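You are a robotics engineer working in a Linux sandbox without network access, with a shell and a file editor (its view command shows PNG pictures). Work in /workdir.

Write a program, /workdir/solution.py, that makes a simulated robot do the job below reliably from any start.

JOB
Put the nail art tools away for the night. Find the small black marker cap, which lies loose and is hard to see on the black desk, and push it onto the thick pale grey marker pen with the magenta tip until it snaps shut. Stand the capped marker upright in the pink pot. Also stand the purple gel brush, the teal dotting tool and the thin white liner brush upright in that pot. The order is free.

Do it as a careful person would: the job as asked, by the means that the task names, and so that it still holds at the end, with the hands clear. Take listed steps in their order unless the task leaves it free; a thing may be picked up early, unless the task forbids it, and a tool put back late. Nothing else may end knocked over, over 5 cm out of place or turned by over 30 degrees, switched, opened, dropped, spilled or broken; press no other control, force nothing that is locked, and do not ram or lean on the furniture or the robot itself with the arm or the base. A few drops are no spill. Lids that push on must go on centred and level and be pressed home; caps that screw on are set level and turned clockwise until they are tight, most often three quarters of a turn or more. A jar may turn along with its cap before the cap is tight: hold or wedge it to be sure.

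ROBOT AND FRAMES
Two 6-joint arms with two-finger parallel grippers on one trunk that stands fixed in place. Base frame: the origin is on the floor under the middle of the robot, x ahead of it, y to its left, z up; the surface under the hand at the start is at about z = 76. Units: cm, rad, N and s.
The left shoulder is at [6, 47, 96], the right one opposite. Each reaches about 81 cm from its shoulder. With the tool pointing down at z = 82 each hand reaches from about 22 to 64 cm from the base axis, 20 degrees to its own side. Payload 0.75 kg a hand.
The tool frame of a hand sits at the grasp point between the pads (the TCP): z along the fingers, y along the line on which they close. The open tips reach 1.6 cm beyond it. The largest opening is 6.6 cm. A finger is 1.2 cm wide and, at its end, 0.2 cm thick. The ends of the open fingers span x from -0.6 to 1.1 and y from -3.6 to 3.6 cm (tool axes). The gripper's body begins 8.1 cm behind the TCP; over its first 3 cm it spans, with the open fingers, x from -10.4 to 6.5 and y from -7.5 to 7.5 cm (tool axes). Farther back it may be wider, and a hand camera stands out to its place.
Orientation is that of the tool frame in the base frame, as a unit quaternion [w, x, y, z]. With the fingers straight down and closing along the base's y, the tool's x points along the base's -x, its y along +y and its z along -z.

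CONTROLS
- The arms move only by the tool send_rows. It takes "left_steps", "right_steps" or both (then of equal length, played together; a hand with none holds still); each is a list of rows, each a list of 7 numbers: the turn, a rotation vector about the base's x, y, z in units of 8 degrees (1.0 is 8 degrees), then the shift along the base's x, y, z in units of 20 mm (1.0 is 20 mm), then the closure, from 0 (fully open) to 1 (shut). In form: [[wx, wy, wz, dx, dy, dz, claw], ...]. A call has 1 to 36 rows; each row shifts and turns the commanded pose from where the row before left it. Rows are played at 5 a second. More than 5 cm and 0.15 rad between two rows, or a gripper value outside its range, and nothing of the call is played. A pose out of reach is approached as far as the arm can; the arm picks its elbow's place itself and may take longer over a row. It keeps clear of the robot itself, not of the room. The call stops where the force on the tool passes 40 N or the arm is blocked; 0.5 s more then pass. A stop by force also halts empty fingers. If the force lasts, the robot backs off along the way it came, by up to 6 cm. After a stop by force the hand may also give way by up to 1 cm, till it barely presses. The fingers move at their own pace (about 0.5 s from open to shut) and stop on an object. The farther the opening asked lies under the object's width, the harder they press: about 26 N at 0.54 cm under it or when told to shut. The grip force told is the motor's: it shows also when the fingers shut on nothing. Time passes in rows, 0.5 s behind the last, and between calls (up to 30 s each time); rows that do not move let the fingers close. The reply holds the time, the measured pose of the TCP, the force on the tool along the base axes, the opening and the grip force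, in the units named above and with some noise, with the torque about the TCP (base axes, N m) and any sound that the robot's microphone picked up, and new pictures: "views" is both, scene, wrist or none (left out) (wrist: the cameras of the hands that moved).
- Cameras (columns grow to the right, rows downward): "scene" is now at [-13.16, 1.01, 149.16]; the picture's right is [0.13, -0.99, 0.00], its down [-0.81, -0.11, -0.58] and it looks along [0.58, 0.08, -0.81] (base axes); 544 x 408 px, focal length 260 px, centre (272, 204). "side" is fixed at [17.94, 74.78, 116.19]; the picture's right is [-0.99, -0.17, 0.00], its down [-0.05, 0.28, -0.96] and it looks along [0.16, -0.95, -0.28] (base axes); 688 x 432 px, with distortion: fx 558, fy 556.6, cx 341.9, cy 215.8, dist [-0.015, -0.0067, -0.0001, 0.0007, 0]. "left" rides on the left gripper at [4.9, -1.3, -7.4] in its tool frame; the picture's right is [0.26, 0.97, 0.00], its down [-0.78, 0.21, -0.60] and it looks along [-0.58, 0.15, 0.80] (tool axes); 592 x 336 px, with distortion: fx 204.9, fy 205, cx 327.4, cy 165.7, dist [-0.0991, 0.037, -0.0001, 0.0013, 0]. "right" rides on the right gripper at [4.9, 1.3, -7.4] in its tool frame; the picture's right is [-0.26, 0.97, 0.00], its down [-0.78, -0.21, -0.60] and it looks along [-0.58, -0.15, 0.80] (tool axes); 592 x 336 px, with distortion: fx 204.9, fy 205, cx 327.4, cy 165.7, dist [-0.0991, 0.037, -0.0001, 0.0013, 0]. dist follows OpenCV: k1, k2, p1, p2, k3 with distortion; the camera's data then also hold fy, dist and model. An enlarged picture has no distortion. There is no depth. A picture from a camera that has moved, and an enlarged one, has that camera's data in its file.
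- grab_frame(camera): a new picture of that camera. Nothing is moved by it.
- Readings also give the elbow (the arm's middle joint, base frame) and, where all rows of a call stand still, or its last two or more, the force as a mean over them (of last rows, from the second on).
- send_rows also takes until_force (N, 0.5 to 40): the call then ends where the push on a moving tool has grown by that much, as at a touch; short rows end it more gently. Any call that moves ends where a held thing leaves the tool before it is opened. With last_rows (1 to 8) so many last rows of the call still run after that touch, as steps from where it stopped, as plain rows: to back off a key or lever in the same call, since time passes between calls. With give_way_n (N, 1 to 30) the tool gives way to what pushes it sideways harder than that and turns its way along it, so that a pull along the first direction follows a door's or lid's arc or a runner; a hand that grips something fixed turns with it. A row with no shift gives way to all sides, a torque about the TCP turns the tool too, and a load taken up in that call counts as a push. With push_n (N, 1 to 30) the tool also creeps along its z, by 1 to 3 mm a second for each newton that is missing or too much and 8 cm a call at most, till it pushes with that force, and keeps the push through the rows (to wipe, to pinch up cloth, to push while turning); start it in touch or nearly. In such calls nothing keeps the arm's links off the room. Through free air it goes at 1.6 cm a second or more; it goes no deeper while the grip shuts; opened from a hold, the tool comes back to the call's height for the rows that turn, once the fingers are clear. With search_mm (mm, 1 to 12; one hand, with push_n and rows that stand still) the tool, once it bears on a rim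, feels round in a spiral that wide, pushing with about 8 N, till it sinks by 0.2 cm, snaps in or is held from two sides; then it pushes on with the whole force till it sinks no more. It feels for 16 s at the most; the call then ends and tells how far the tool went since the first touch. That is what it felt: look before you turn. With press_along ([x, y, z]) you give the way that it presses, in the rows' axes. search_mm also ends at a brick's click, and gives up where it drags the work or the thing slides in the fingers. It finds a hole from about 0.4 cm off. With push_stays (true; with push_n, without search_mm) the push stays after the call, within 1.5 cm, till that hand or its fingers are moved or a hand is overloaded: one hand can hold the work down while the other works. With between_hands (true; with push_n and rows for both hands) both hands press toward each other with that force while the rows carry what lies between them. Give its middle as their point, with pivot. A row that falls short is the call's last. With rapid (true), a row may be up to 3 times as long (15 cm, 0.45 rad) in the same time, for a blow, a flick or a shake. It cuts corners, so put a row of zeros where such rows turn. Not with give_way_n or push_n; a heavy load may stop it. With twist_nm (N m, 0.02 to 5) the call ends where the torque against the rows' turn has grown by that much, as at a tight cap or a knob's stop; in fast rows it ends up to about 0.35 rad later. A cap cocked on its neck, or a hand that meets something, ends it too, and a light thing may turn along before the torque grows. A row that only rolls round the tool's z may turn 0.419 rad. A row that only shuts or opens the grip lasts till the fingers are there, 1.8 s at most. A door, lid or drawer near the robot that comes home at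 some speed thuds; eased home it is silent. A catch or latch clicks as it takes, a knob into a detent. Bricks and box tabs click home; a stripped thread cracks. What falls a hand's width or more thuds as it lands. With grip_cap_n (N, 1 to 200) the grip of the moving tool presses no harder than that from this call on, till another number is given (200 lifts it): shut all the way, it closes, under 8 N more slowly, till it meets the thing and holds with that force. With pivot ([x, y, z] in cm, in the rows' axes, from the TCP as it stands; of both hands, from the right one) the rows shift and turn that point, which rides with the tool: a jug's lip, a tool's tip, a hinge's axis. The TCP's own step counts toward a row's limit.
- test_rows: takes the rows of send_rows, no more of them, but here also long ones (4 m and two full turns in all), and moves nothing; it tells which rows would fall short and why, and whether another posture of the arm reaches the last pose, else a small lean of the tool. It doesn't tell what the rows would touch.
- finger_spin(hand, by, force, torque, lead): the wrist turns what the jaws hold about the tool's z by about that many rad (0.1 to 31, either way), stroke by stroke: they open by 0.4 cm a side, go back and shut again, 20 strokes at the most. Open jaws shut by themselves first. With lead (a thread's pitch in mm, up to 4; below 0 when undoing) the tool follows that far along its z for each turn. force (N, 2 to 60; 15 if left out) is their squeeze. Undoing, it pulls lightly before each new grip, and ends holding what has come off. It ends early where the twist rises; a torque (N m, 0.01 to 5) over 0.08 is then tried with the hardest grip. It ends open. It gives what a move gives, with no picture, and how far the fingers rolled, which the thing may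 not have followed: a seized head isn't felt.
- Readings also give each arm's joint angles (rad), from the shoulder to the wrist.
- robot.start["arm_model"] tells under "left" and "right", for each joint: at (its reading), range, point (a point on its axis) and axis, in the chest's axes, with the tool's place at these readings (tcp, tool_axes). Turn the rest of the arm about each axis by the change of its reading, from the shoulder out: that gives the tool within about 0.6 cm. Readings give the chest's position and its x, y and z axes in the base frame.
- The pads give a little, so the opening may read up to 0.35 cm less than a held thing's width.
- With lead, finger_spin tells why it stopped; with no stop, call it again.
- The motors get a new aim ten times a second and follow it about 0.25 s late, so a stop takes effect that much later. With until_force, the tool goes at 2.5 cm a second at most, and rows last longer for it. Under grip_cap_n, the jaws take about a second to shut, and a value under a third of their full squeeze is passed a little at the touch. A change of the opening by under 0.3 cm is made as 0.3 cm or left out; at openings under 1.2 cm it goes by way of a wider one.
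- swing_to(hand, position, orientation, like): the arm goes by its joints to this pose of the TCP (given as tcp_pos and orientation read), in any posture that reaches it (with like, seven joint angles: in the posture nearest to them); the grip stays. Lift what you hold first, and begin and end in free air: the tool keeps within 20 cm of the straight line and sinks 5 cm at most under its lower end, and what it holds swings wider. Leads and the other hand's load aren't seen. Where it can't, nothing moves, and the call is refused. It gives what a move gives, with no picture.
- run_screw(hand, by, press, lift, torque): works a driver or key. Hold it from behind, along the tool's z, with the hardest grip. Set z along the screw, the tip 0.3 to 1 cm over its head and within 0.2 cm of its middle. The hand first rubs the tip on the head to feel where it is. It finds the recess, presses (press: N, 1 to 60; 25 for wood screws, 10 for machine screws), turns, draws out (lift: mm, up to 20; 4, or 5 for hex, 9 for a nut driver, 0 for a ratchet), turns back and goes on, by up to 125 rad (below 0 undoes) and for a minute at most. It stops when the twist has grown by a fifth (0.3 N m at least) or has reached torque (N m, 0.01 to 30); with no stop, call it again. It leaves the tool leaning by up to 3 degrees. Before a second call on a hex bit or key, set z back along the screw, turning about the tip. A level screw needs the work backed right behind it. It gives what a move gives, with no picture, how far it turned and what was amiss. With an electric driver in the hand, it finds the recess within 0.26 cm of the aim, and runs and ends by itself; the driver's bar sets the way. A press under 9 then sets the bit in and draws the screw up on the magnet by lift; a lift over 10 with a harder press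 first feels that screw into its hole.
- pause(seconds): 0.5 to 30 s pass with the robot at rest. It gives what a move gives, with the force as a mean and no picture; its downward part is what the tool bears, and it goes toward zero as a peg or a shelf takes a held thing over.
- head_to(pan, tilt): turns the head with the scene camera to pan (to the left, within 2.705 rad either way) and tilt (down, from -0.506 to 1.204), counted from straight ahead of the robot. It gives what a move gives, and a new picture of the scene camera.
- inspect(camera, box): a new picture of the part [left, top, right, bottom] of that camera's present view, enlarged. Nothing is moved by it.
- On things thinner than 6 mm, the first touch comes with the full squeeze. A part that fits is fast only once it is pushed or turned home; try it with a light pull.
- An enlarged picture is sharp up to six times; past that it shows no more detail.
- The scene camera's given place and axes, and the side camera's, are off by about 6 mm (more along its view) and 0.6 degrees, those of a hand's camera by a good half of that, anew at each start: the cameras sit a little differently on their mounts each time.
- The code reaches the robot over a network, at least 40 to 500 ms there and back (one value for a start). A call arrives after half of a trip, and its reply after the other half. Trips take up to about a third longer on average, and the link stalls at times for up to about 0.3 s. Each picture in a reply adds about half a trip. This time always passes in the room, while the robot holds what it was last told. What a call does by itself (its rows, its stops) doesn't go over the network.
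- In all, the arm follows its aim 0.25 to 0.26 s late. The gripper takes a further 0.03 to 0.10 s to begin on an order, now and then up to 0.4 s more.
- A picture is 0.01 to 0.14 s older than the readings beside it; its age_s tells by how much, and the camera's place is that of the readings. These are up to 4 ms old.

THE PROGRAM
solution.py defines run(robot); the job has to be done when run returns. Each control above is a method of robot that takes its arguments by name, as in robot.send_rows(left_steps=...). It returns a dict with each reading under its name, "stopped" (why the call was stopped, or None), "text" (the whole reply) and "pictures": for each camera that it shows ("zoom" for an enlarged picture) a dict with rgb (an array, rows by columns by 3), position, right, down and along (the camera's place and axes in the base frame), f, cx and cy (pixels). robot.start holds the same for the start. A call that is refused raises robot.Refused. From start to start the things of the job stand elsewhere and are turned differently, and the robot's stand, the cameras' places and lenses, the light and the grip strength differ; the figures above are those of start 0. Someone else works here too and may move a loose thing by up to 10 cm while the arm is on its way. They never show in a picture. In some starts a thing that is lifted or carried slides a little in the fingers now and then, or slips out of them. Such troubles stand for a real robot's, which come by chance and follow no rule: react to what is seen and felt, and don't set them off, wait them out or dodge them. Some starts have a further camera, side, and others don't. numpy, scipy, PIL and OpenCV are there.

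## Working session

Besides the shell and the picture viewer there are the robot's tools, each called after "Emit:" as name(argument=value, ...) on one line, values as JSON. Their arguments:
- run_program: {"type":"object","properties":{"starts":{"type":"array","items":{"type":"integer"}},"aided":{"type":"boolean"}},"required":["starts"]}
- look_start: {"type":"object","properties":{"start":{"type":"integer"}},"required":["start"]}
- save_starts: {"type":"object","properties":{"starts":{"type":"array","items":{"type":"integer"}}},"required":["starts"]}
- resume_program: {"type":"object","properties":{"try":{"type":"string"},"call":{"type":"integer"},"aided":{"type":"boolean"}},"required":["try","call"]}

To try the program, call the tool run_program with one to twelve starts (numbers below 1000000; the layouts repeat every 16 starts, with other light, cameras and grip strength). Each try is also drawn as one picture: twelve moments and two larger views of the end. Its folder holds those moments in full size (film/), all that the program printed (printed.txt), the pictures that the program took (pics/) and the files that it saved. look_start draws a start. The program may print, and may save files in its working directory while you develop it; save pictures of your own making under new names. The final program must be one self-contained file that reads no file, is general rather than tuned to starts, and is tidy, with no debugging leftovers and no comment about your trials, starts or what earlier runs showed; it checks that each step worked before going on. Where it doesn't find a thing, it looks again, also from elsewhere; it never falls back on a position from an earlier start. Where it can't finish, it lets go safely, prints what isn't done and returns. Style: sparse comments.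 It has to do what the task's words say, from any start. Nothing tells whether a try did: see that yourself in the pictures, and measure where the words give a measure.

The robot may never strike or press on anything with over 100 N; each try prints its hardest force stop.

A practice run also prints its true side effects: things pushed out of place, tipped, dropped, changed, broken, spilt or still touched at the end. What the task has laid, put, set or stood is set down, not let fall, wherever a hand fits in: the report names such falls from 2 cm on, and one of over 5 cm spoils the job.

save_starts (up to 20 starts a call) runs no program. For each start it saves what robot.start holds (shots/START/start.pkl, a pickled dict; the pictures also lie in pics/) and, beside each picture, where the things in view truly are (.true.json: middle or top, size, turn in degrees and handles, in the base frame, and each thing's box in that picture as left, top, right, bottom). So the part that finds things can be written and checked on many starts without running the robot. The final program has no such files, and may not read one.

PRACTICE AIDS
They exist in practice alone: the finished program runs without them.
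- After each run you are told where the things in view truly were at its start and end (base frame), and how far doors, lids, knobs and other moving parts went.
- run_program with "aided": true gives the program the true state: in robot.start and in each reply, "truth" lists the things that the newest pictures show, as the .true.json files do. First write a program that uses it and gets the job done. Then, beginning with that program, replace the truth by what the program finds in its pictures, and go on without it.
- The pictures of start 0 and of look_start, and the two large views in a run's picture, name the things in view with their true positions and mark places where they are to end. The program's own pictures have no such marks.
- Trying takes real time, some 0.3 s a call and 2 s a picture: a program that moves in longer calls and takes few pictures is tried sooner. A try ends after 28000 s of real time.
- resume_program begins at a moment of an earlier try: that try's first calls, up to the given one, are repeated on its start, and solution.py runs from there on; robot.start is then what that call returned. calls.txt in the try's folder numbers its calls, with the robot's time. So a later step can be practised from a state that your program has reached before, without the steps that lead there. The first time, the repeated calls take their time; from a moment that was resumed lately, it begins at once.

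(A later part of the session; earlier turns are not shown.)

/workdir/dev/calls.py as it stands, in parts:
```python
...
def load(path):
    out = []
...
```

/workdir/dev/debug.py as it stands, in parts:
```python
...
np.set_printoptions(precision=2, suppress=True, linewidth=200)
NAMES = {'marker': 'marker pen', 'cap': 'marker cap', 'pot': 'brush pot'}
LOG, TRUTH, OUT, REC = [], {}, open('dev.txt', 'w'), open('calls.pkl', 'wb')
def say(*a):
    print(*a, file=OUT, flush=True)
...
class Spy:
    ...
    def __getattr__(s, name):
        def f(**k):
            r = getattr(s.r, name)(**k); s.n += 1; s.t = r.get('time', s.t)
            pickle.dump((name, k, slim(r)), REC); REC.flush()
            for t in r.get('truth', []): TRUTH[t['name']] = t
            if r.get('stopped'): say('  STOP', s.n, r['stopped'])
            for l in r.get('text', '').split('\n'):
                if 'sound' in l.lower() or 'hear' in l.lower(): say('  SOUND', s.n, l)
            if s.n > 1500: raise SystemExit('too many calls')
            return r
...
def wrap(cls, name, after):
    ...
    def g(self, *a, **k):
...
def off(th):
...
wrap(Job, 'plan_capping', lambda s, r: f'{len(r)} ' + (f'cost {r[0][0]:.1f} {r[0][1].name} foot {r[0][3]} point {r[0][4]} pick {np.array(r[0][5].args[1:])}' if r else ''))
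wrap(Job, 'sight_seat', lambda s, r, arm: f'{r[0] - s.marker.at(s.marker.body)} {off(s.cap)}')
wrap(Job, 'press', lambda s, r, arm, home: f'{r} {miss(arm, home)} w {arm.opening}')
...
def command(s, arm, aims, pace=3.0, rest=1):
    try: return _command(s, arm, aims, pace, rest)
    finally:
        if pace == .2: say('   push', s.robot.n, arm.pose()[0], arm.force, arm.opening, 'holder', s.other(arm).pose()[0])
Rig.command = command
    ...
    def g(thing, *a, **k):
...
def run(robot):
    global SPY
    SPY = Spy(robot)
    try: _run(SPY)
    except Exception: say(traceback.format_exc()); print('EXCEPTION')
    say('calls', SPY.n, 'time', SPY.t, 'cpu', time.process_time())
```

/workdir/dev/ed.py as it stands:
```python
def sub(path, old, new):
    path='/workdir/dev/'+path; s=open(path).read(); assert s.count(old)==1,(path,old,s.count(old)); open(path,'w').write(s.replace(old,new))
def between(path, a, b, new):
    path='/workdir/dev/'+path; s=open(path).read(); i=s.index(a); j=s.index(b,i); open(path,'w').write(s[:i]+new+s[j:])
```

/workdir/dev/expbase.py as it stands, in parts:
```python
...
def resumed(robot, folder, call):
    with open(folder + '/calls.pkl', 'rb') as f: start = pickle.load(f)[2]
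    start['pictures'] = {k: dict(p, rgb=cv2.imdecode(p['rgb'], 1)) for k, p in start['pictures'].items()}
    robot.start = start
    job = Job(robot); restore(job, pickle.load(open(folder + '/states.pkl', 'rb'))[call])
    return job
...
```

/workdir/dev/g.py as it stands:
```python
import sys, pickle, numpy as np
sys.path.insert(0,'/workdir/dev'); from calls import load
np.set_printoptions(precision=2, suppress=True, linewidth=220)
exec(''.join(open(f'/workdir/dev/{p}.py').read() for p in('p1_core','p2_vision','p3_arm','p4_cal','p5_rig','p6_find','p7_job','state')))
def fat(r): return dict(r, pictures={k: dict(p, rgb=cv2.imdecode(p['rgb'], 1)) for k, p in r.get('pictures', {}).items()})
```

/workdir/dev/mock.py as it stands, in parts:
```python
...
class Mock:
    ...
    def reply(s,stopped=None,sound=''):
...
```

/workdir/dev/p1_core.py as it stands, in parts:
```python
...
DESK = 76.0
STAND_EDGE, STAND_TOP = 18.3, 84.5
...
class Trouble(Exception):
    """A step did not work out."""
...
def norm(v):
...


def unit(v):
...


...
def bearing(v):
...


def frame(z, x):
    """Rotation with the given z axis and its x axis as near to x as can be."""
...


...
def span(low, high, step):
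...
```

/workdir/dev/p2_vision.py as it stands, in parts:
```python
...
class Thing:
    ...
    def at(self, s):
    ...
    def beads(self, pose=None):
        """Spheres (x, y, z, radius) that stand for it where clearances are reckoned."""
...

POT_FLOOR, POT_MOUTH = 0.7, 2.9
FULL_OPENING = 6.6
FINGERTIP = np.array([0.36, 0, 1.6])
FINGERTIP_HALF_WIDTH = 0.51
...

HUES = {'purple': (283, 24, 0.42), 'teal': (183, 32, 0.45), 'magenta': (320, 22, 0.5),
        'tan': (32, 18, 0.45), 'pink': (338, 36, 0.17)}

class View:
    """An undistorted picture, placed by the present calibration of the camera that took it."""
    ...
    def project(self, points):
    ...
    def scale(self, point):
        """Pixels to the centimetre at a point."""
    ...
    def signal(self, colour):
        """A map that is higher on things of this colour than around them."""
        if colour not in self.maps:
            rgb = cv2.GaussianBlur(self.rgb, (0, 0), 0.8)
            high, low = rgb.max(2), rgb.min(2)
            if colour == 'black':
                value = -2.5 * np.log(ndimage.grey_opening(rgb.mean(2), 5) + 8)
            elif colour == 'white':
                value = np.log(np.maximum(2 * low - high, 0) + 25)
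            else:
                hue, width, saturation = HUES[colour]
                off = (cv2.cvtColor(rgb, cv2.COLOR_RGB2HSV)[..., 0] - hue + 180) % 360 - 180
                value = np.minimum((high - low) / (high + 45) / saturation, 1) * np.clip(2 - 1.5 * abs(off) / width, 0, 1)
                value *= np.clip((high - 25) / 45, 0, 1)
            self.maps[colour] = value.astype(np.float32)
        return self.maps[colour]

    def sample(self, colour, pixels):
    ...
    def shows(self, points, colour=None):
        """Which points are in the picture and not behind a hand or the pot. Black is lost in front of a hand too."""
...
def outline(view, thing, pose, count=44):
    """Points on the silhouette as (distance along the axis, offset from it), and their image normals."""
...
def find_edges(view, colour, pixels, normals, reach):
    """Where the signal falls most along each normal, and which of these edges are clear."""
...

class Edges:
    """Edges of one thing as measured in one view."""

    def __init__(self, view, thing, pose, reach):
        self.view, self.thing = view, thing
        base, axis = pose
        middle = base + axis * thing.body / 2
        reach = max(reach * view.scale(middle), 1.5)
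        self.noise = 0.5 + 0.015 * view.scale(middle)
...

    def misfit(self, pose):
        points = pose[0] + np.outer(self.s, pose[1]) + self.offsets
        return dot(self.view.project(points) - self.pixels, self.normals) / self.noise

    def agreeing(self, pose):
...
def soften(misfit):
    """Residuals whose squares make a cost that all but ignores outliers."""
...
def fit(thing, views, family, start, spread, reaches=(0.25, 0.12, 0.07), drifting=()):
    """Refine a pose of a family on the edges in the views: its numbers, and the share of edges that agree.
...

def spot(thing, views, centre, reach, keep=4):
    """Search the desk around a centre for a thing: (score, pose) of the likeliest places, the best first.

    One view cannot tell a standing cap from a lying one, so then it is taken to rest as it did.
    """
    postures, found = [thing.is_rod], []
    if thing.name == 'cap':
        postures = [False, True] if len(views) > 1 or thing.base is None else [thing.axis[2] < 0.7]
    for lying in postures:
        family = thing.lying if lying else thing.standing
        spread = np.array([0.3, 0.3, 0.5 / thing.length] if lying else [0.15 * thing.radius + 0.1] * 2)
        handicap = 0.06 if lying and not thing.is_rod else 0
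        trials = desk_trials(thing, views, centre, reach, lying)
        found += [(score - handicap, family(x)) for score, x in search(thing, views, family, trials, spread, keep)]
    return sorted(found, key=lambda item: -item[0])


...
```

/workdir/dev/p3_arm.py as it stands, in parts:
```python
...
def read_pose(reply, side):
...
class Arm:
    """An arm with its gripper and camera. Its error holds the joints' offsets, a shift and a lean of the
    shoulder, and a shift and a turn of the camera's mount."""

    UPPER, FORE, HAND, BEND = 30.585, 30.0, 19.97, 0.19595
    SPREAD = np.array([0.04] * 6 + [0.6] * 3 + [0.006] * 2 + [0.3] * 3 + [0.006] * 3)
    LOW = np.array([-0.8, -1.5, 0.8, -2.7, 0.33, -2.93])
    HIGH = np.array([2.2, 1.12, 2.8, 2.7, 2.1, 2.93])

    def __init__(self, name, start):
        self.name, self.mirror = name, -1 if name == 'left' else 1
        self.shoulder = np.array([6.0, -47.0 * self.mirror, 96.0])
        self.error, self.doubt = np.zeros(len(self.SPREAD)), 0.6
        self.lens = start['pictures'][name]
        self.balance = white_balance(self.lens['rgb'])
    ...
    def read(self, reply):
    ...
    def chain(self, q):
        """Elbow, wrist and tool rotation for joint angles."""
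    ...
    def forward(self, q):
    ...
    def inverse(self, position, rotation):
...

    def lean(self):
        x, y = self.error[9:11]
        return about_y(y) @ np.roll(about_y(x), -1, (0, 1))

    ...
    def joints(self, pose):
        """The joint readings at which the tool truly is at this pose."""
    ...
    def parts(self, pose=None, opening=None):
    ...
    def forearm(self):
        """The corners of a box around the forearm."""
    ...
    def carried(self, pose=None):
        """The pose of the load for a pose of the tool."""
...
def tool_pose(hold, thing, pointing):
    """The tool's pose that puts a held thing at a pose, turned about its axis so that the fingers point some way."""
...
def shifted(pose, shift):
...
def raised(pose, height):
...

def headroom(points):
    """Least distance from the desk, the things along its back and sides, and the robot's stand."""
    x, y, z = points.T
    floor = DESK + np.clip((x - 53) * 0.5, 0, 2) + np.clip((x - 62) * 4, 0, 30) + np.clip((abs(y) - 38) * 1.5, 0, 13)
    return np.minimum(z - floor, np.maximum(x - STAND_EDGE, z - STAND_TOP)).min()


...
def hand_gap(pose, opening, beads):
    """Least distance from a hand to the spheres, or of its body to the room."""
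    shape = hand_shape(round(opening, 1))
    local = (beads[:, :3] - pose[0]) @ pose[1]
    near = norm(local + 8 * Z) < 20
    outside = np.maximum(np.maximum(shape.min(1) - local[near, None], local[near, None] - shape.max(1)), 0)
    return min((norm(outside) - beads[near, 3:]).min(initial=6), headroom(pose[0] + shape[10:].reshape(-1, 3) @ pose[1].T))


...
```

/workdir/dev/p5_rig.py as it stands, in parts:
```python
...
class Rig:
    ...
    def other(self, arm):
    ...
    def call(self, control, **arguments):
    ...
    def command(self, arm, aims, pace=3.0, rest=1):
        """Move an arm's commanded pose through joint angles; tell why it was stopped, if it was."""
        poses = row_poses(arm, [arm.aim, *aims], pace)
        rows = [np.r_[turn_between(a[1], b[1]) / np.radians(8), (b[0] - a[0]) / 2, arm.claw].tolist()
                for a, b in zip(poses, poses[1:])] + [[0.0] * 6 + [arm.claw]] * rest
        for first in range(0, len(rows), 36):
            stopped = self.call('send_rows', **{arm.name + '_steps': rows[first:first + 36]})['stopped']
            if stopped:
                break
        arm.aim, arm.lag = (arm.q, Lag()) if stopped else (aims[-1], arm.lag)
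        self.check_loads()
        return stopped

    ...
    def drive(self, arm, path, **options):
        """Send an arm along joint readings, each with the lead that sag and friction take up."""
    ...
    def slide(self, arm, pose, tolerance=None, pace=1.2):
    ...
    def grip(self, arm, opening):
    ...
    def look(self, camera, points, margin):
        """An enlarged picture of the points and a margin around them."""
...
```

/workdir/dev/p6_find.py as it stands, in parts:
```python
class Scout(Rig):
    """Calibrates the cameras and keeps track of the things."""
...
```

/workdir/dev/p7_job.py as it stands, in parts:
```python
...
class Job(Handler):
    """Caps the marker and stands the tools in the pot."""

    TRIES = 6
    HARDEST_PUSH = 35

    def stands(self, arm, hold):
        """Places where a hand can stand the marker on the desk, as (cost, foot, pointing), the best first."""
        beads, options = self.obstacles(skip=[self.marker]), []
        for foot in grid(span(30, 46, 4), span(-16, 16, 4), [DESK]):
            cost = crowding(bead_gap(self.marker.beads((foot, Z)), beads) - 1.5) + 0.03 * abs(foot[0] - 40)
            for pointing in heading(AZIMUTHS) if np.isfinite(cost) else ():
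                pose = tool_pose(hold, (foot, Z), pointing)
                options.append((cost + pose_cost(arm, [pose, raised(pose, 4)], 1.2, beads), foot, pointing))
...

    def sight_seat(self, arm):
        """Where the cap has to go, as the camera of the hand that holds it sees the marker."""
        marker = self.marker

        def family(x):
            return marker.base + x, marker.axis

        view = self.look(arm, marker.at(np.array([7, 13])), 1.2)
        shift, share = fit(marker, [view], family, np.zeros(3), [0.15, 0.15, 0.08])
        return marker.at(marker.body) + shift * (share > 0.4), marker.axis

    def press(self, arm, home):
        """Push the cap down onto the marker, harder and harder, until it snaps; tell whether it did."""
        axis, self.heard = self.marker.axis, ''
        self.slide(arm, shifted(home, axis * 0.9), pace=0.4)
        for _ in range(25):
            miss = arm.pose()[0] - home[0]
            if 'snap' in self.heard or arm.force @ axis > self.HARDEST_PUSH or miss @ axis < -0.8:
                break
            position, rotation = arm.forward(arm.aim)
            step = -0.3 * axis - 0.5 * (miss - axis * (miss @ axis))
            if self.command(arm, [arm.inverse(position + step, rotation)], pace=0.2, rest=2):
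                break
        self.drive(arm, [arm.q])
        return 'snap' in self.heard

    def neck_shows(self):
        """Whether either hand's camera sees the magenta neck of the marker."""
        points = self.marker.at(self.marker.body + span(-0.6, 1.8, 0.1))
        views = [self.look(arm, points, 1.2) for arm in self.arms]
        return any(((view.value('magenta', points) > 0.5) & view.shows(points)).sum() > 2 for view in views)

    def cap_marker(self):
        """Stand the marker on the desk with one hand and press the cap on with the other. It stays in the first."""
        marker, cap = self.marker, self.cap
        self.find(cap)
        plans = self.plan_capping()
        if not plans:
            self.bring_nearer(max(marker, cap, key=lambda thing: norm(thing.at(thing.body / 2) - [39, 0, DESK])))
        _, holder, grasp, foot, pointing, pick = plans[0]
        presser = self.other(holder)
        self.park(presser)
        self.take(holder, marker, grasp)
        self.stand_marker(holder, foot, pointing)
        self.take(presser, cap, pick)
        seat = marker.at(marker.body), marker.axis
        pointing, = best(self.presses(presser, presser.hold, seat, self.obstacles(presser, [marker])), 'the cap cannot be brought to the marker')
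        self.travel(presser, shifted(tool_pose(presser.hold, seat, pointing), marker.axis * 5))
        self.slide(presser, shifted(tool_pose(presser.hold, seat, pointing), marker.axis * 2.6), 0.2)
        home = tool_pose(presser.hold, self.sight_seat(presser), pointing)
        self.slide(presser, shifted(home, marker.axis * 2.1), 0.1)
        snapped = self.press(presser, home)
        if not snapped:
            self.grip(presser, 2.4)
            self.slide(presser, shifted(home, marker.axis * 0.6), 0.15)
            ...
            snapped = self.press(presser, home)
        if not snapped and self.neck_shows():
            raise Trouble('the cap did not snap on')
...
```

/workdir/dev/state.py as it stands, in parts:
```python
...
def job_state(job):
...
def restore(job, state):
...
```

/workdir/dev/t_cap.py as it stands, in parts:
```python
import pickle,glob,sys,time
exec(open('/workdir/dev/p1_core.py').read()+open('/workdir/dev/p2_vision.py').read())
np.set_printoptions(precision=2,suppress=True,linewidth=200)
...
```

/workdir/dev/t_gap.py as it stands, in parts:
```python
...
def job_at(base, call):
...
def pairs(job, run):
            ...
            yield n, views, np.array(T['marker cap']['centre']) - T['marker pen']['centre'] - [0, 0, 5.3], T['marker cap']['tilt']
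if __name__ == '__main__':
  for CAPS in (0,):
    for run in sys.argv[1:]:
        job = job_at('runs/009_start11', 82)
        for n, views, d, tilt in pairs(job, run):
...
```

View /workdir/v/m.png

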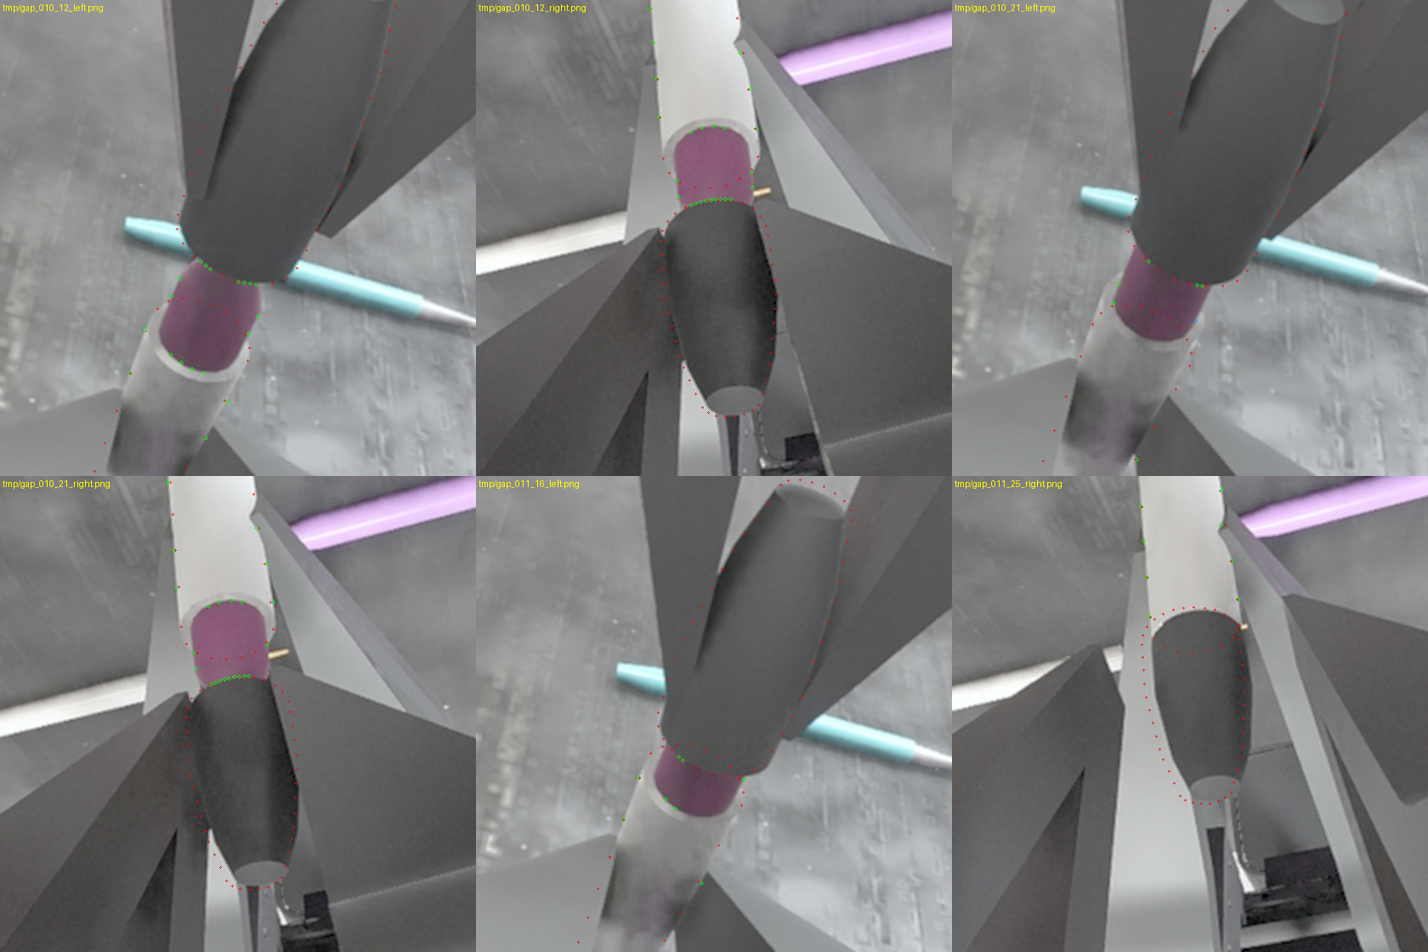

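```bash
cd /workdir && python3 - <<'EOF'
import sys; sys.argv=['x']
exec(open('dev/t_gap.py').read().replace("if __name__ == '__main__'","if 0"))
job = job_at('runs/009_start11', 82); ims=[]
for n, views, d, tilt in pairs(job, 'runs/010_start11'):
    if n in (12,21):
        row=[]
        for v in views:
            c=v.project(job.marker.at(10.9)).astype(int); sl=np.s_[max(c[1]-85,0):c[1]+85, c[0]-85:c[0]+85]
            rgb=v.rgb[sl]; m=v.signal('magenta')[sl]; g=cv2.GaussianBlur(rgb,(0,0),1); ch=g[...,0]-g[...,1]
            print(n,v.camera.name,'neck',np.median(rgb[m>.6],0),'white',np.median(rgb[rgb.min(2)>90],0),'scale',v.scale(job.marker.at(10.9)), 'el',np.degrees(np.arcsin(unit(v.eye-job.marker.at(11))[2])),'az',np.degrees(bearing(v.eye-job.marker.at(11))))
            for a in (m*255, ch*255/np.median(ch[m>.6])*.8, (v.depth[sl]<500)*120+m*100): row.append(cv2.resize(np.clip(a,0,255).astype(np.uint8),(230,230)))
        ims.append(np.hstack(row))
cv2.imwrite('v/m.png',np.vstack(ims))
EOF
```

```text
12 left neck [nan nan nan] white [101.64 104.83 106.77] scale 57.737190302607836 el 38.69474217360532 az 75.7467881458805
12 right neck [75.26 33.21 56.3 ] white [128.74 128.81 130.69] scale 49.40648639488537 el 42.68610986034446 az -100.49691450349725
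21 left neck [nan nan nan] white [100.66 103.82 105.75] scale 57.69128025482442 el 38.67078434219009 az 75.65998636627192
21 right neck [74.27 33.21 56.3 ] white [143.59 135.85 137.73] scale 48.71068550454434 el 41.41098555381934 az -101.05502124294398
numpy/_core/fromnumeric.py:3860: RuntimeWarning: Mean of empty slice.
  return _methods._mean(a, axis=axis, dtype=dtype,
numpy/_core/_methods.py:136: RuntimeWarning: invalid value encountered in divide
  ret = um.true_divide(
numpy/_core/_methods.py:144: RuntimeWarning: invalid value encountered in divide
  ret = ret.dtype.type(ret / rcount)
<stdin>:11: RuntimeWarning: invalid value encountered in cast
```

View /workdir/v/m.png

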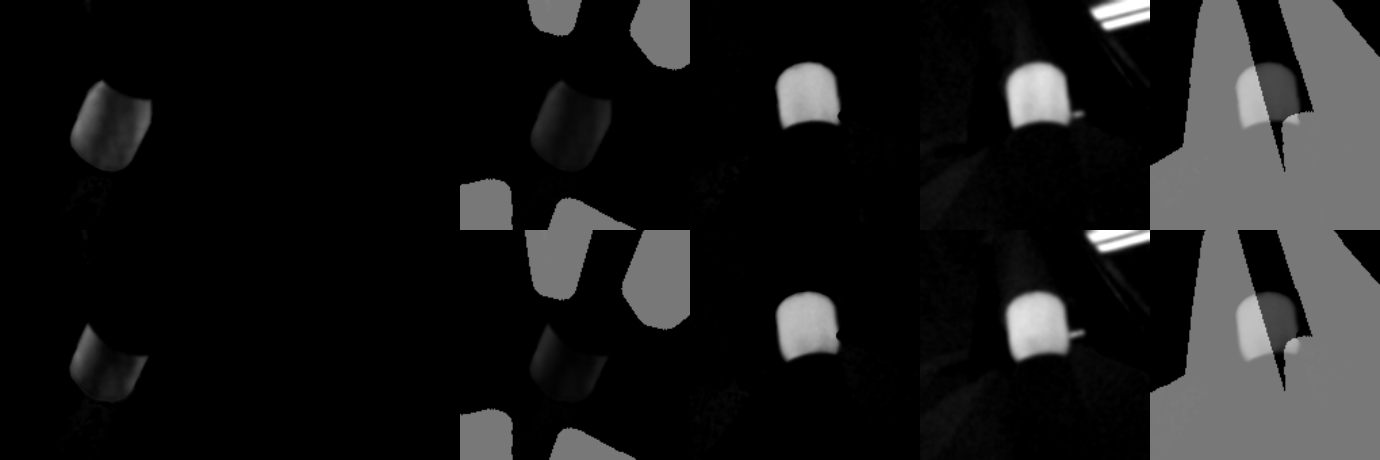

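```bash
cd /workdir && python3 - <<'EOF'
import sys; sys.path.insert(0,'dev')
from ed import *
sub('p2_vision.py', """            elif colour == 'white':
                value = np.log(np.maximum(2 * low - high, 0) + 25)
""", """            elif colour == 'white':
                value = np.log(np.maximum(2 * low - high, 0) + 25)
            elif colour == 'magenta':
                red, green, blue = np.moveaxis(rgb, 2, 0)
                excess = red - green - 1.5 * np.maximum(blue - red, 0) - np.maximum(green - blue, 0)
                value = np.clip(2.2 * excess / (red + 12), 0, 1)
""")
sub('p2_vision.py', """HUES = {'purple': (283, 24, 0.42), 'teal': (183, 32, 0.45), 'magenta': (320, 22, 0.5),
        'tan': (32, 18, 0.45), 'pink': (338, 36, 0.17)}""", """HUES = {'purple': (283, 24, 0.42), 'teal': (183, 32, 0.45), 'tan': (32, 18, 0.45), 'pink': (338, 36, 0.17)}""")
EOF
cat > dev/t_gap.py <<'EOF'
exec(open('/workdir/dev/g.py').read())
MOUTH = .58
class Arc(Edges):
    def __init__(self, view, thing, pose, s, offsets, normals, reach):
        self.view, self.thing = view, thing
        points = pose[0] + np.outer(s, pose[1]) + offsets
        scale = view.scale(points[0])
        found, clear = find_edges(view, 'magenta', view.project(points), normals, reach * scale)
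        clear &= view.sample('magenta', found - normals * 0.1 * scale) > 0.4
        self.s, self.offsets, self.normals, self.pixels = s[clear], offsets[clear], normals[clear], found[clear]
        self.noise, self.expected = 0.3 + 0.008 * scale, len(s)
def near_arc(view, centre, axis, radius, half, sign):
    facing, side, _ = frame(axis, view.eye - centre).T
    fan = span(-half, half, 0.1)[:, None]
    offsets = (facing * np.cos(fan) + side * np.sin(fan)) * radius
    normals = unit(np.gradient(view.project(centre + offsets), axis=0)[:, ::-1] * [1, -1])
    return offsets, normals * sign * np.sign(normals @ (view.project(centre + axis) - view.project(centre)))[:, None]
def neck(view, marker, pose, reach):
    seam = pose[0] + pose[1] * marker.body
    o, n = near_arc(view, seam, pose[1], .46, 1.4, -1)
    side = frame(pose[1], view.eye - seam)[:, 1]
    across = unit(view.project(seam + pose[1] * .1) - view.project(seam))[::-1] * [1, -1]
    across *= np.sign(across @ (view.project(seam + side * 0.1) - view.project(seam)))
    signs = np.array([1, -1] * 6)[:, None]
    return Arc(view, marker, pose, marker.body + np.r_[np.zeros(len(o)), np.repeat(span(.1, .6, .1), 2)], np.r_[o, signs * side * .46], np.r_[n, signs * across], reach)
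def rim(view, cap, pose, marker_pose, reach):
    o, n = near_arc(view, pose[0], pose[1], MOUTH, 1.2, 1)
    side = frame(marker_pose[1], view.eye - pose[0])[:, 1]
    keep = abs((pose[0] + o - marker_pose[0]) @ side) < .33
    if not keep.any(): keep[:] = True
    return Arc(view, cap, pose, np.zeros(keep.sum()), o[keep], n[keep], reach)
def draw(v, items, name):
    im = (255 * (np.clip(v.rgb, 0, 255) / 255) ** .5).astype(np.uint8)[..., ::-1].copy()
    im = cv2.resize(im, None, fx=3, fy=3, interpolation=cv2.INTER_CUBIC)
    for e, pose in items:
        s, o, _ = outline(v, e.thing, pose)
        for p in v.project(pose[0] + np.outer(s, pose[1]) + o): cv2.circle(im, tuple(np.clip(3 * p, -9, 2999).astype(int).tolist()), 1, (0, 0, 255))
        for p, m in zip(e.pixels, e.misfit(pose)): cv2.circle(im, tuple((3 * p).astype(int).tolist()), 2, (0, 255, 0) if abs(m) < 2.5 else (255, 128, 0))
    c = (3 * v.project(items[-1][1][0])).astype(int); x0, y0 = np.clip(c - 240, 0, [im.shape[1] - 480, im.shape[0] - 480])
    cv2.imwrite(name, im[y0:y0 + 480, x0:x0 + 480])
def offset(job, arm, views, tag=None):
    marker, cap = job.marker, job.cap
    base, axis = arm.carried(); R = arm.pose()[1]
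    spread = np.r_[.25, .25, .1, .1, .05, .1, .05, .03, .03, .01, .01]
    def poses(z):
        x = z * spread
        views[0].drift = x[7:9]
        ax = unit(axis + np.cross(R[:, 1], axis) * x[6])
        ma = unit(marker.axis + [x[9], x[10], 0])
        return (marker.at(10.1) + x[:3] - ma * 10.1, ma), (base + axis * .45 + R @ x[3:6] - ax * .45, ax)
    z = np.zeros(len(spread))
    for reach in (.45, .3, .2, .1, .06):
        m, c = poses(z)
        E = [(neck(v, marker, m, reach), 0) for v in views] + [(rim(v, cap, c, m, reach), 1) for v in views]
        def res(z):
            p = poses(z)
            return np.concatenate([soften(e.misfit(p[k]) * min(1, .06 / reach)) for e, k in E] + [z])
        r = least_squares(res, z, max_nfev=20); z = r.x
    p = poses(z)
    if tag:
        for v in views: draw(v, [(e, p[k]) for e, k in E if e.view is v], f'/tmp/gap_{tag}_{v.camera.name}.png')
    m, c = p
    return c[0] - m[0] - m[1] * ((c[0] - m[0]) @ m[1]) + Z * ((c[0] - m[0]) @ m[1] - 10.1), z * spread, [(e.agreeing(p[k]), e.expected) for e, k in E]
class Dummy: pass
def job_at(base, call):
    c0 = load(base + '/calls.pkl'); d = Dummy(); d.start = fat(c0[0][2]); job = Job(d)
    restore(job, pickle.load(open(base + '/states.pkl', 'rb'))[call]); return job
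def pairs(job, run):
    c = load(run + '/calls.pkl'); views = []
    for n, (name, k, r) in enumerate(c[1:], 1):
        if name != 'inspect':
            for a in job.arms:
                a.read(r)
                if a.load: a.load.pose = a.carried()
            views = []; continue
        cam = job.arms[k['camera'] == 'right']
        blocks = np.concatenate([arm.parts()[:10] if arm is cam else [*arm.parts(), arm.forearm()] for arm in job.arms])
        views.append(View(fat(r)['pictures']['zoom'], cam, blocks))
        if len(views) == 2:
            T = {t['name']: t for t in r['truth']}
            yield n, views, np.array(T['marker cap']['centre']) - T['marker pen']['centre'] - [0, 0, 5.3], T['marker cap']['tilt']
if __name__ == '__main__':
    for run in sys.argv[1:]:
        job = job_at('runs/009_start11', 82)
        for n, views, d, tilt in pairs(job, run):
            if d[2] > 1.7 or tilt > 25 or d[2] < .5: continue
            o, x, ag = offset(job, job.arms[1], views, f'{run[5:8]}_{n}')
            print(run[5:8], n, 'true', d, tilt, 'seen', o, 'm', x[:3], 'c', x[3:7], [f'{a}/{b}' for a, b in ag])
EOF
timeout 300 python3 dev/t_gap.py runs/010_start11 runs/011_start11 runs/012_start11; python3 mont.py v/m.png 3 0.85 1.0 /tmp/gap_010_12_left.png /tmp/gap_010_12_right.png /tmp/gap_010_21_left.png /tmp/gap_010_21_right.png /tmp/gap_012_11_left.png /tmp/gap_012_11_right.png
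```

```text
010 12 true [0.  0.  1.4] 0 seen [ 0.05 -0.03  1.33] m [-0.04  0.09  0.1 ] c [-0.16  0.06  0.38 -0.03] ['41/41', '41/41', '10/12', '12/12']
010 15 true [0.1 0.  1.2] 0 seen [0.09 0.01 1.18] m [-0.05  0.07  0.07] c [-0.16  0.03  0.38 -0.03] ['41/41', '41/41', '12/12', '12/12']
010 21 true [0.  0.3 1.2] 3 seen [0.02 0.23 1.17] m [-0.03  0.08  0.1 ] c [-0.27  0.03  0.31 -0.04] ['40/41', '41/41', '12/12', '12/12']
010 27 true [-0.1  0.4  1.2] 5 seen [-0.04  0.34  1.15] m [-0.01  0.05  0.11] c [-0.3   0.02  0.26 -0.04] ['38/41', '41/41', '12/13', '11/12']
011 9 true [0.  0.  1.5] 0 seen [ 0.03 -0.01  1.45] m [-0.05  0.05  0.08] c [-0.15  0.05  0.33 -0.03] ['41/41', '41/41', '8/13', '12/13']
011 16 true [ 0.  -0.2  0.7] 8 seen [-0.   -0.07  0.66] m [-0.1   0.01  0.12] c [-0.14  0.07  0.28 -0.03] ['34/41', '30/41', '12/12', '12/12']
012 11 true [0.3 0.5 1.3] 8 seen [0.34 0.32 1.21] m [0.02 0.23 0.14] c [-0.09  0.    0.25 -0.02] ['39/41', '41/41', '13/13', '9/14']
012 31 true [0.4 0.4 1.3] 9 seen [0.32 0.25 1.23] m [0.01 0.13 0.12] c [-0.07 -0.02  0.26 -0.02] ['39/41', '41/41', '13/14', '9/14']
```

View /workdir/v/m.png

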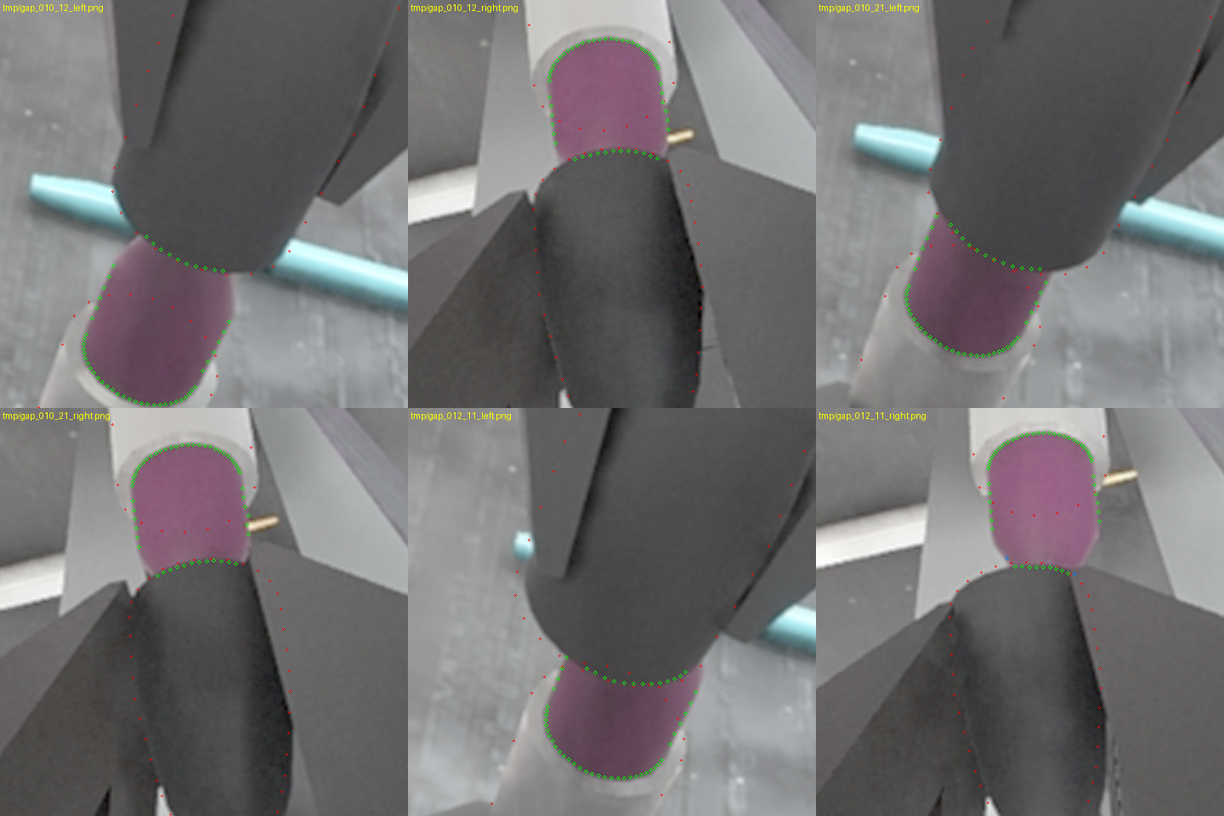

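```bash
cd /workdir && python3 - <<'EOF'
exec(open('/workdir/dev/g.py').read())
for run,ns in (('009_start0',(11,151,152,156,159,163)),('009_start11',(235,238))):
    c=load(f'runs/{run}/calls.pkl'); st=fat(c[0][2])
    for n in ns:
        side='left' if 'left_steps' in c[n][1] else 'right'; a=Arm(side,st); r=c[n][2]
        p,R=read_pose(r,side); P=a.parts((p,R),r[side+'_gripper_width']); a.q=a.inverse(p,R); e,w,_=a.chain(a.q)
        room=lambda x: np.maximum(x[...,0]-STAND_EDGE,x[...,2]-STAND_TOP).min()
        print(run,n,p,'z',R[:,2],'x',R[:,0],'q',a.q,'fingers',room(P[:10]).round(1),'body',np.array([room(b) for b in P[10:]]),'wrist',w)
EOF
```

```text
009_start0 11 [20.62 23.24 84.43] z [-0.38 -0.26 -0.89] x [-0.76 -0.46  0.46] q [0.69 0.12 2.32 0.59 0.93 0.83] fingers -0.8 body [5.47 5.59 7.17 7.45 8.76 7.16] wrist [ 28.26  28.45 102.13]
009_start0 151 [22.73  3.24 86.78] z [ 0.54  0.69 -0.49] x [-0.2   0.67  0.72] q [ 1.47  1.06  0.81 -0.75  2.04 -0.24] fingers -0.5 body [ 0.59  1.18 -0.57  2.95  6.52  5.64] wrist [ 11.97 -10.46  96.55]
009_start0 152 [19.87 41.71 89.04] z [ 0.02  0.86 -0.51] x [-0.12  0.51  0.85] q [ 1.03  0.15  2.44 -0.48  1.52 -0.15] fingers 3.2 body [ 5.66  4.82  0.23  6.03 10.46  9.55] wrist [19.44 24.5  99.17]
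009_start0 156 [ 7.34 38.56 97.29] z [-0.93  0.23 -0.29] x [0.22 0.97 0.08] q [ 0.58 -0.04  2.49  0.35  1.93 -1.27] fingers 7.8 body [ 7.48 10.43 12.37 12.54 12.5  11.97] wrist [ 25.9   34.   103.08]
009_start0 159 [ 8.92 38.72 97.24] z [-0.95  0.19 -0.25] x [0.18 0.98 0.06] q [ 0.51  0.02  2.46  0.32  1.95 -1.31] fingers 7.5 body [ 7.07 10.07 12.07 12.11 12.02 11.57] wrist [ 27.87  34.86 102.24]
009_start0 163 [ 13.54  41.59 102.49] z [-0.77 -0.61 -0.16] x [-0.61  0.65  0.45] q [-0.29 -0.12  2.46  0.46  2.15 -0.77] fingers 11.9 body [11.44 13.62 12.13 15.23 17.5  17.22] wrist [ 28.98  53.86 105.65]
009_start11 235 [19.54 -4.83 83.96] z [ 0.05 -0.28 -0.96] x [ 0.8  -0.56  0.2 ] q [ 1.31  0.64  1.4  -0.12  1.37 -1.16] fingers -0.9 body [4.77 5.12 5.99 7.68 7.86 6.14] wrist [ 18.59   0.77 103.11]
009_start11 238 [23.04  1.24 86.28] z [ 0.79  0.1  -0.6 ] x [ 0.61 -0.13  0.78] q [ 1.55  0.63  1.6  -1.11  1.09 -0.87] fingers 1.4 body [ 3.33  2.76 -1.87  4.28  8.2   7.13] wrist [ 7.17 -0.82 98.22]
```

```bash
cd /workdir && python3 - <<'EOF'
import sys; sys.path.insert(0,'dev')
from ed import *
between('p2_vision.py', 'class Edges:', '    def misfit(self, pose):', '''def near_arc(view, centre, axis, radius, angles):
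    """Offsets along the near side of a circle around an axis, and their image normals, which point along the axis."""
    facing, side, _ = frame(axis, view.eye - centre).T
    offsets = (np.outer(np.cos(angles), facing) + np.outer(np.sin(angles), side)) * radius
    normals = unit(np.gradient(view.project(centre + offsets), axis=0)[:, ::-1] * [1, -1])
    return offsets, normals * np.sign(normals @ (view.project(centre + axis * 0.1) - view.project(centre)))[:, None]


def flanks(view, centre, axis, radii):
    """Offsets to both sides of an axis for each radius, and their image normals."""
    side, middle = frame(axis, view.eye - centre)[:, 1], view.project(centre)
    across = unit(view.project(centre + axis * 0.1) - middle)[::-1] * [1, -1]
    across *= np.sign(across @ (view.project(centre + side * 0.1) - middle))
    return np.outer(np.kron(radii, [1, -1]), side), np.outer([1, -1] * len(radii), across)


def body_lines(view, thing, pose):
    """Where a thing has edges, as groups of (colour, distances along its axis, offsets from it, outward normals)."""
    base, axis = pose
    s, offsets, normals = outline(view, thing, pose)
    if not thing.is_rod:
        if thing.name == 'cap' and axis[2] > 0.7 and view.eye[2] > base[2] + thing.body:
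            offsets[s > thing.body - 1e-3] *= -1
        return [(thing.colour, s, offsets, normals)]
    keep, seam, fan = s < thing.body - 0.15, base + axis * thing.body, span(-0.45, 0.45, 0.3)
    lines = [(thing.colour, s[keep], offsets[keep], normals[keep])]
    if thing.tip == 'magenta':
        offsets, normals = near_arc(view, seam, axis, thing.radius if (view.eye - seam) @ axis < 0 else NECK, fan)
        lines += [('magenta', np.full(4, thing.body), offsets, -normals),
                  ('magenta', thing.body + np.repeat([0.35, 0.6, 1.5], 2), *flanks(view, seam, axis, [NECK, NECK, 0.09]))]
    elif thing.colour != 'white' or thing.tip == 'black':
        lines += [(thing.colour, np.full(4, thing.body), *near_arc(view, seam, axis, thing.radius, fan))]
    return lines


def neck_lines(view, marker, pose):
    """The foot and the flanks of the marker's neck."""
    seam, heights = pose[0] + pose[1] * marker.body, span(0.1, 0.6, 0.1)
    offsets, normals = near_arc(view, seam, pose[1], NECK, span(-1.4, 1.4, 0.1))
    return [('magenta', np.full(len(offsets), marker.body), offsets, -normals),
            ('magenta', marker.body + np.repeat(heights, 2), *flanks(view, seam, pose[1], np.full(len(heights), NECK)))]


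def rim_lines(seat, view, cap, pose):
    """The rim of the cap's mouth where it hides the neck of the marker."""
    offsets, normals = near_arc(view, *pose, CAP_MOUTH, span(-1.2, 1.2, 0.1))
    aside = abs((pose[0] + offsets - seat) @ frame(pose[1], view.eye - pose[0])[:, 1])
    keep = aside <= max(0.33, aside.min())
    return [('magenta', np.zeros(keep.sum()), offsets[keep], normals[keep])]


class Edges:
    """Edges of one thing as measured in one view."""

    def __init__(self, view, thing, pose, reach, lines=body_lines):
        self.view, self.thing = view, thing
        base, axis = pose
        parts = []
        for colour, s, offsets, normals in lines(view, thing, pose):
            points = base + np.outer(s, axis) + offsets
            scale = view.scale(base + axis * (thing.body / 2 if lines is body_lines else s[0]))
            found, clear = find_edges(view, colour, view.project(points), normals, max(reach * scale, 1.5))
            shown = view.shows(points, colour) & view.shows(points + normals @ view.axes[:, :2].T * 3 / scale, colour)
            parts.append((s, offsets, normals, found, clear & shown, shown))
        s, offsets, normals, found, clear, shown = (np.concatenate(p) for p in zip(*parts))
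        self.s, self.offsets, self.normals, self.pixels = s[clear], offsets[clear], normals[clear], found[clear]
        self.noise, self.expected = (0.5 + 0.015 * scale) * (1 if lines is body_lines else 0.55), shown.sum()

''')
sub('p2_vision.py', "POT_FLOOR, POT_MOUTH = 0.7, 2.9\n", "POT_FLOOR, POT_MOUTH = 0.7, 2.9\nNECK, CAP_MOUTH = 0.46, 0.58\n")
sub('p2_vision.py', '''def spot(thing, views, centre, reach, keep=4):''', '''def mouth_offset(cap, marker, rotation, views):
    """How far the mouth of the held cap is from its seat on the marker, or None where the views don't tell.

    The first view is from the hand that holds the marker, the second from the one, so turned, that holds the cap.
    """
    spread = np.array([0.25, 0.25, 0.2, 0.2, 0.05, 0.2, 0.03, 0.03])

    def poses(z):
        x = z * spread
        views[0].drift = x[6:]
        return shifted(marker.pose, x[:3]), shifted(cap.pose, rotation @ x[3:6])

    z = np.zeros(len(spread))
    for reach in (0.45, 0.3, 0.2, 0.1, 0.06):
        below, above = poses(z)
        rim = functools.partial(rim_lines, below[0] + below[1] * marker.body)
        pairs = [(Edges(view, marker, below, reach, neck_lines), Edges(view, cap, above, reach, rim)) for view in views]

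        def residuals(z):
            both = poses(z)
            return np.concatenate([soften(e.misfit(pose) * 0.06 / reach) for pair in pairs for e, pose in zip(pair, both)] + [z])

        z = least_squares(residuals, z, max_nfev=20).x
    below, above = poses(z)
    if pairs[1][0].agreeing(below) > 12 and pairs[1][1].agreeing(above) > 4:
        return above[0] - below[0] - below[1] * marker.body


def spot(thing, views, centre, reach, keep=4):''')

# clearances, short rows
sub('p3_arm.py', '''def headroom(points):
    """Least distance from the desk, the things along its back and sides, and the robot's stand."""
    x, y, z = points.T
    floor = DESK + np.clip((x - 53) * 0.5, 0, 2) + np.clip((x - 62) * 4, 0, 30) + np.clip((abs(y) - 38) * 1.5, 0, 13)
    return np.minimum(z - floor, np.maximum(x - STAND_EDGE, z - STAND_TOP)).min()
''', '''def stand_gap(points):
    return np.maximum(points[..., 0] - STAND_EDGE, points[..., 2] - STAND_TOP).min()


def headroom(points):
    """Least distance from the desk, the things along its back and sides, and the robot's stand."""
    x, y, z = points.reshape(-1, 3).T
    floor = DESK + np.clip((x - 53) * 0.5, 0, 2) + np.clip((x - 62) * 4, 0, 30) + np.clip((abs(y) - 38) * 1.5, 0, 13)
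    return min((z - floor).min(), stand_gap(points))
''')
sub('p3_arm.py', '''    return min((norm(outside) - beads[near, 3:]).min(initial=6), headroom(pose[0] + shape[10:].reshape(-1, 3) @ pose[1].T))
''', '''    parts = pose[0] + shape @ pose[1].T
    return min((norm(outside) - beads[near, 3:]).min(initial=6), headroom(parts[10:]), stand_gap(parts[:10]))
''')
sub('p3_arm.py', '''    def lean(self):''', '''    def push(self, force):
        """The lead that the joints' commands need for the tool to push with a force."""
        moves = np.array([self.forward(self.q + step)[0] for step in np.eye(6) * 0.01]) - self.forward(self.q)[0]
        return self.GIVE * (moves @ force)

    def lean(self):''')
sub('p3_arm.py', '''    LOW = np.array''', '''    GIVE = np.array([3.2, 4.2, 2.2, 1, 1, 1]) * 1e-3
    LOW = np.array''')
sub('p5_rig.py', '''            stopped = self.call('send_rows', **{arm.name + '_steps': rows[first:first + 36]})['stopped']
            if stopped:
                break
''', '''            reply = self.call('send_rows', **{arm.name + '_steps': rows[first:first + 36]})
            stopped = reply['stopped'] or 'out of reach' in reply['text']
            if stopped:
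                break
        stopped = stopped or abs(aims[-1] - arm.q).max() > 0.25
''')
sub('p5_rig.py', "tell why it was stopped, if it was.", "tell whether it was stopped on the way.")

between('p7_job.py', '    def sight_seat(self, arm):', '    def neck_shows(self):', '''    def sight_seat(self, arm):
        """Where the cap has to go, as the camera of the hand that holds it sees the marker standing on the desk."""
        marker = self.marker

        def family(x):
            return marker.base + x, marker.axis

        view = self.look(arm, marker.at(np.array([7, 13])), 1.2)
        lift = Z * np.clip(DESK - marker.base[2], -0.1, 0.4)
        shift, share = fit(marker, [view], family, lift, [0.2, 0.2, 0.05])
        return marker.at(marker.body) + (shift if share > 0.4 else lift)

    def sight_mouth(self, arm):
        points = self.marker.at(np.array([9.5, 12.5]))
        views = [self.look(camera, points, 1.2) for camera in (self.other(arm), arm)]
        return mouth_offset(self.cap, self.marker, arm.pose()[1], views)

    def start_cap(self, arm, pointing):
        """Try the cap lightly on the neck, centring it by eye, until it goes over; return its seat."""
        axis, rng = self.marker.axis, np.random.default_rng(0)

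        def above(height):
            return tool_pose(arm.hold, (seat + aside + axis * height, axis), pointing)

        seat, aside = self.marker.at(self.marker.body), np.zeros(3)
        self.slide(arm, above(2.6), 0.2)
        seat = self.sight_seat(arm)
        self.slide(arm, above(2.2), 0.12)
        self.slide(arm, above(self.NECK_TOP + 0.3), 0.15, pace=0.4)
        for count in range(self.PECKS):
            offset = self.sight_mouth(arm)
            if offset is not None:
                seat = self.cap.base - offset
            miss = self.cap.base - seat
            if miss @ axis < self.NECK_TOP - 0.3:
                return seat
            if count:
                aside = 0.7 * aside - (0.3 * miss + rng.normal(size=3) * min(0.005 * count, 0.06)) * [1, 1, 0]
            self.slide(arm, above(self.NECK_TOP + 0.3), 0.07, pace=0.4)
            self.slide(arm, above(self.NECK_TOP - 0.8), pace=0.3)
        raise Trouble('the cap does not go over the neck')

    def press(self, arm, home):
        """Push the cap down, harder and harder and keeping it straight, until it snaps; tell whether it did."""
        axis = self.marker.axis
        for _ in range(20):
            height = (arm.pose()[0] - home[0]) @ axis
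            if 'snap' in self.heard or arm.force @ axis > self.HARDEST_PUSH or height < -0.6:
                break
            straighten = arm.joints(shifted(home, axis * height)) - arm.q
            if self.command(arm, [arm.aim + arm.push(-3 * axis) + 0.7 * straighten], pace=0.3, rest=2):
                break
        self.drive(arm, [arm.q])
        return 'snap' in self.heard

''')
between('p7_job.py', '        self.slide(presser, shifted(tool_pose(presser.hold, seat, pointing), marker.axis * 2.6), 0.2)', '        if not snapped and self.neck_shows():', '''        self.heard = ''
        home = tool_pose(presser.hold, (self.start_cap(presser, pointing), marker.axis), pointing)
        snapped = self.press(presser, home)
        if not snapped:
            self.grip(presser, 2.4)
            self.slide(presser, shifted(home, marker.axis * 1.3), 0.15)
            self.grip(presser, 0)
            snapped = self.press(presser, shifted(home, marker.axis * 0.5))
''')
sub('p7_job.py', "    HARDEST_PUSH = 35\n", "    NECK_TOP, PECKS, HARDEST_PUSH = 1.2, 25, 35\n")
sub('debug.py', "wrap(Job, 'sight_seat', lambda s, r, arm: f'{r[0] - s.marker.at(s.marker.body)} {off(s.cap)}')", """wrap(Job, 'sight_seat', lambda s, r, arm: f'{r - s.marker.at(s.marker.body)} {off(s.cap)}')
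def true_gap():
    c, m = TRUTH.get('marker cap'), TRUTH.get('marker pen')
    return f"true {np.array(c['centre']) - m['centre'] - [0, 0, 5.3]} tilt {c['tilt']} {m['tilt']}" if c and m else ''
wrap(Job, 'sight_mouth', lambda s, r, arm: f'{r} F {arm.force.round()} w {arm.opening} {true_gap()}')
wrap(Job, 'start_cap', lambda s, r, arm, p: '')""")
sub('debug.py', "        if pace == .2: say('   push', s.robot.n, arm.pose()[0], arm.force, arm.opening, 'holder', s.other(arm).pose()[0])", "        if pace == .3 and rest == 2: say('   push', s.robot.n, arm.pose()[0], arm.force, arm.opening, true_gap())")
sub('debug.py', "            r = getattr(s.r, name)(**k); s.n += 1;", "            if JOB and JOB[0].head: STATES[s.n] = job_state(JOB[0])\n            r = getattr(s.r, name)(**k); s.n += 1;")
sub('debug.py', "def say(*a):", """JOB, STATES, _init = [], {}, Scout.__init__
def keep_job(s, r): _init(s, r); JOB.append(s)
Scout.__init__ = keep_job
def say(*a):""")
sub('debug.py', "    say('calls', SPY.n,", "    pickle.dump(STATES, open('states.pkl', 'wb'))\n    say('calls', SPY.n,")
sub('debug.py', "            if r.get('stopped'): say('  STOP', s.n, r['stopped'])", "            if r.get('stopped'): say('  STOP', s.n, r['stopped'])\n            if 'out of reach' in r.get('text', ''): say('  STOP', s.n, [l for l in r['text'].split('\\n') if 'out of reach' in l])")
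EOF
cat > dev/exp.py <<'EOF'
def _run(robot):
    job = resumed(robot, '/workdir/runs/009_start11', 82)
    arm, marker = job.arms[1], job.marker
    pointing = arm.pose()[1][:, 2]
    job.call('pause', seconds=.5)
    for k in range(5):
        seat = job.start_cap(arm, pointing)
        home = tool_pose(arm.hold, (seat, marker.axis), pointing)
        if k == 4: break
        job.slide(arm, raised(home, 1.6), 0.2, pace=.3); job.slide(arm, raised(home, 3), 0.2, pace=.3)
    job.press(arm, home)
EOF
./build.sh state debug expbase exp
```

```text
1773 solution.py
```

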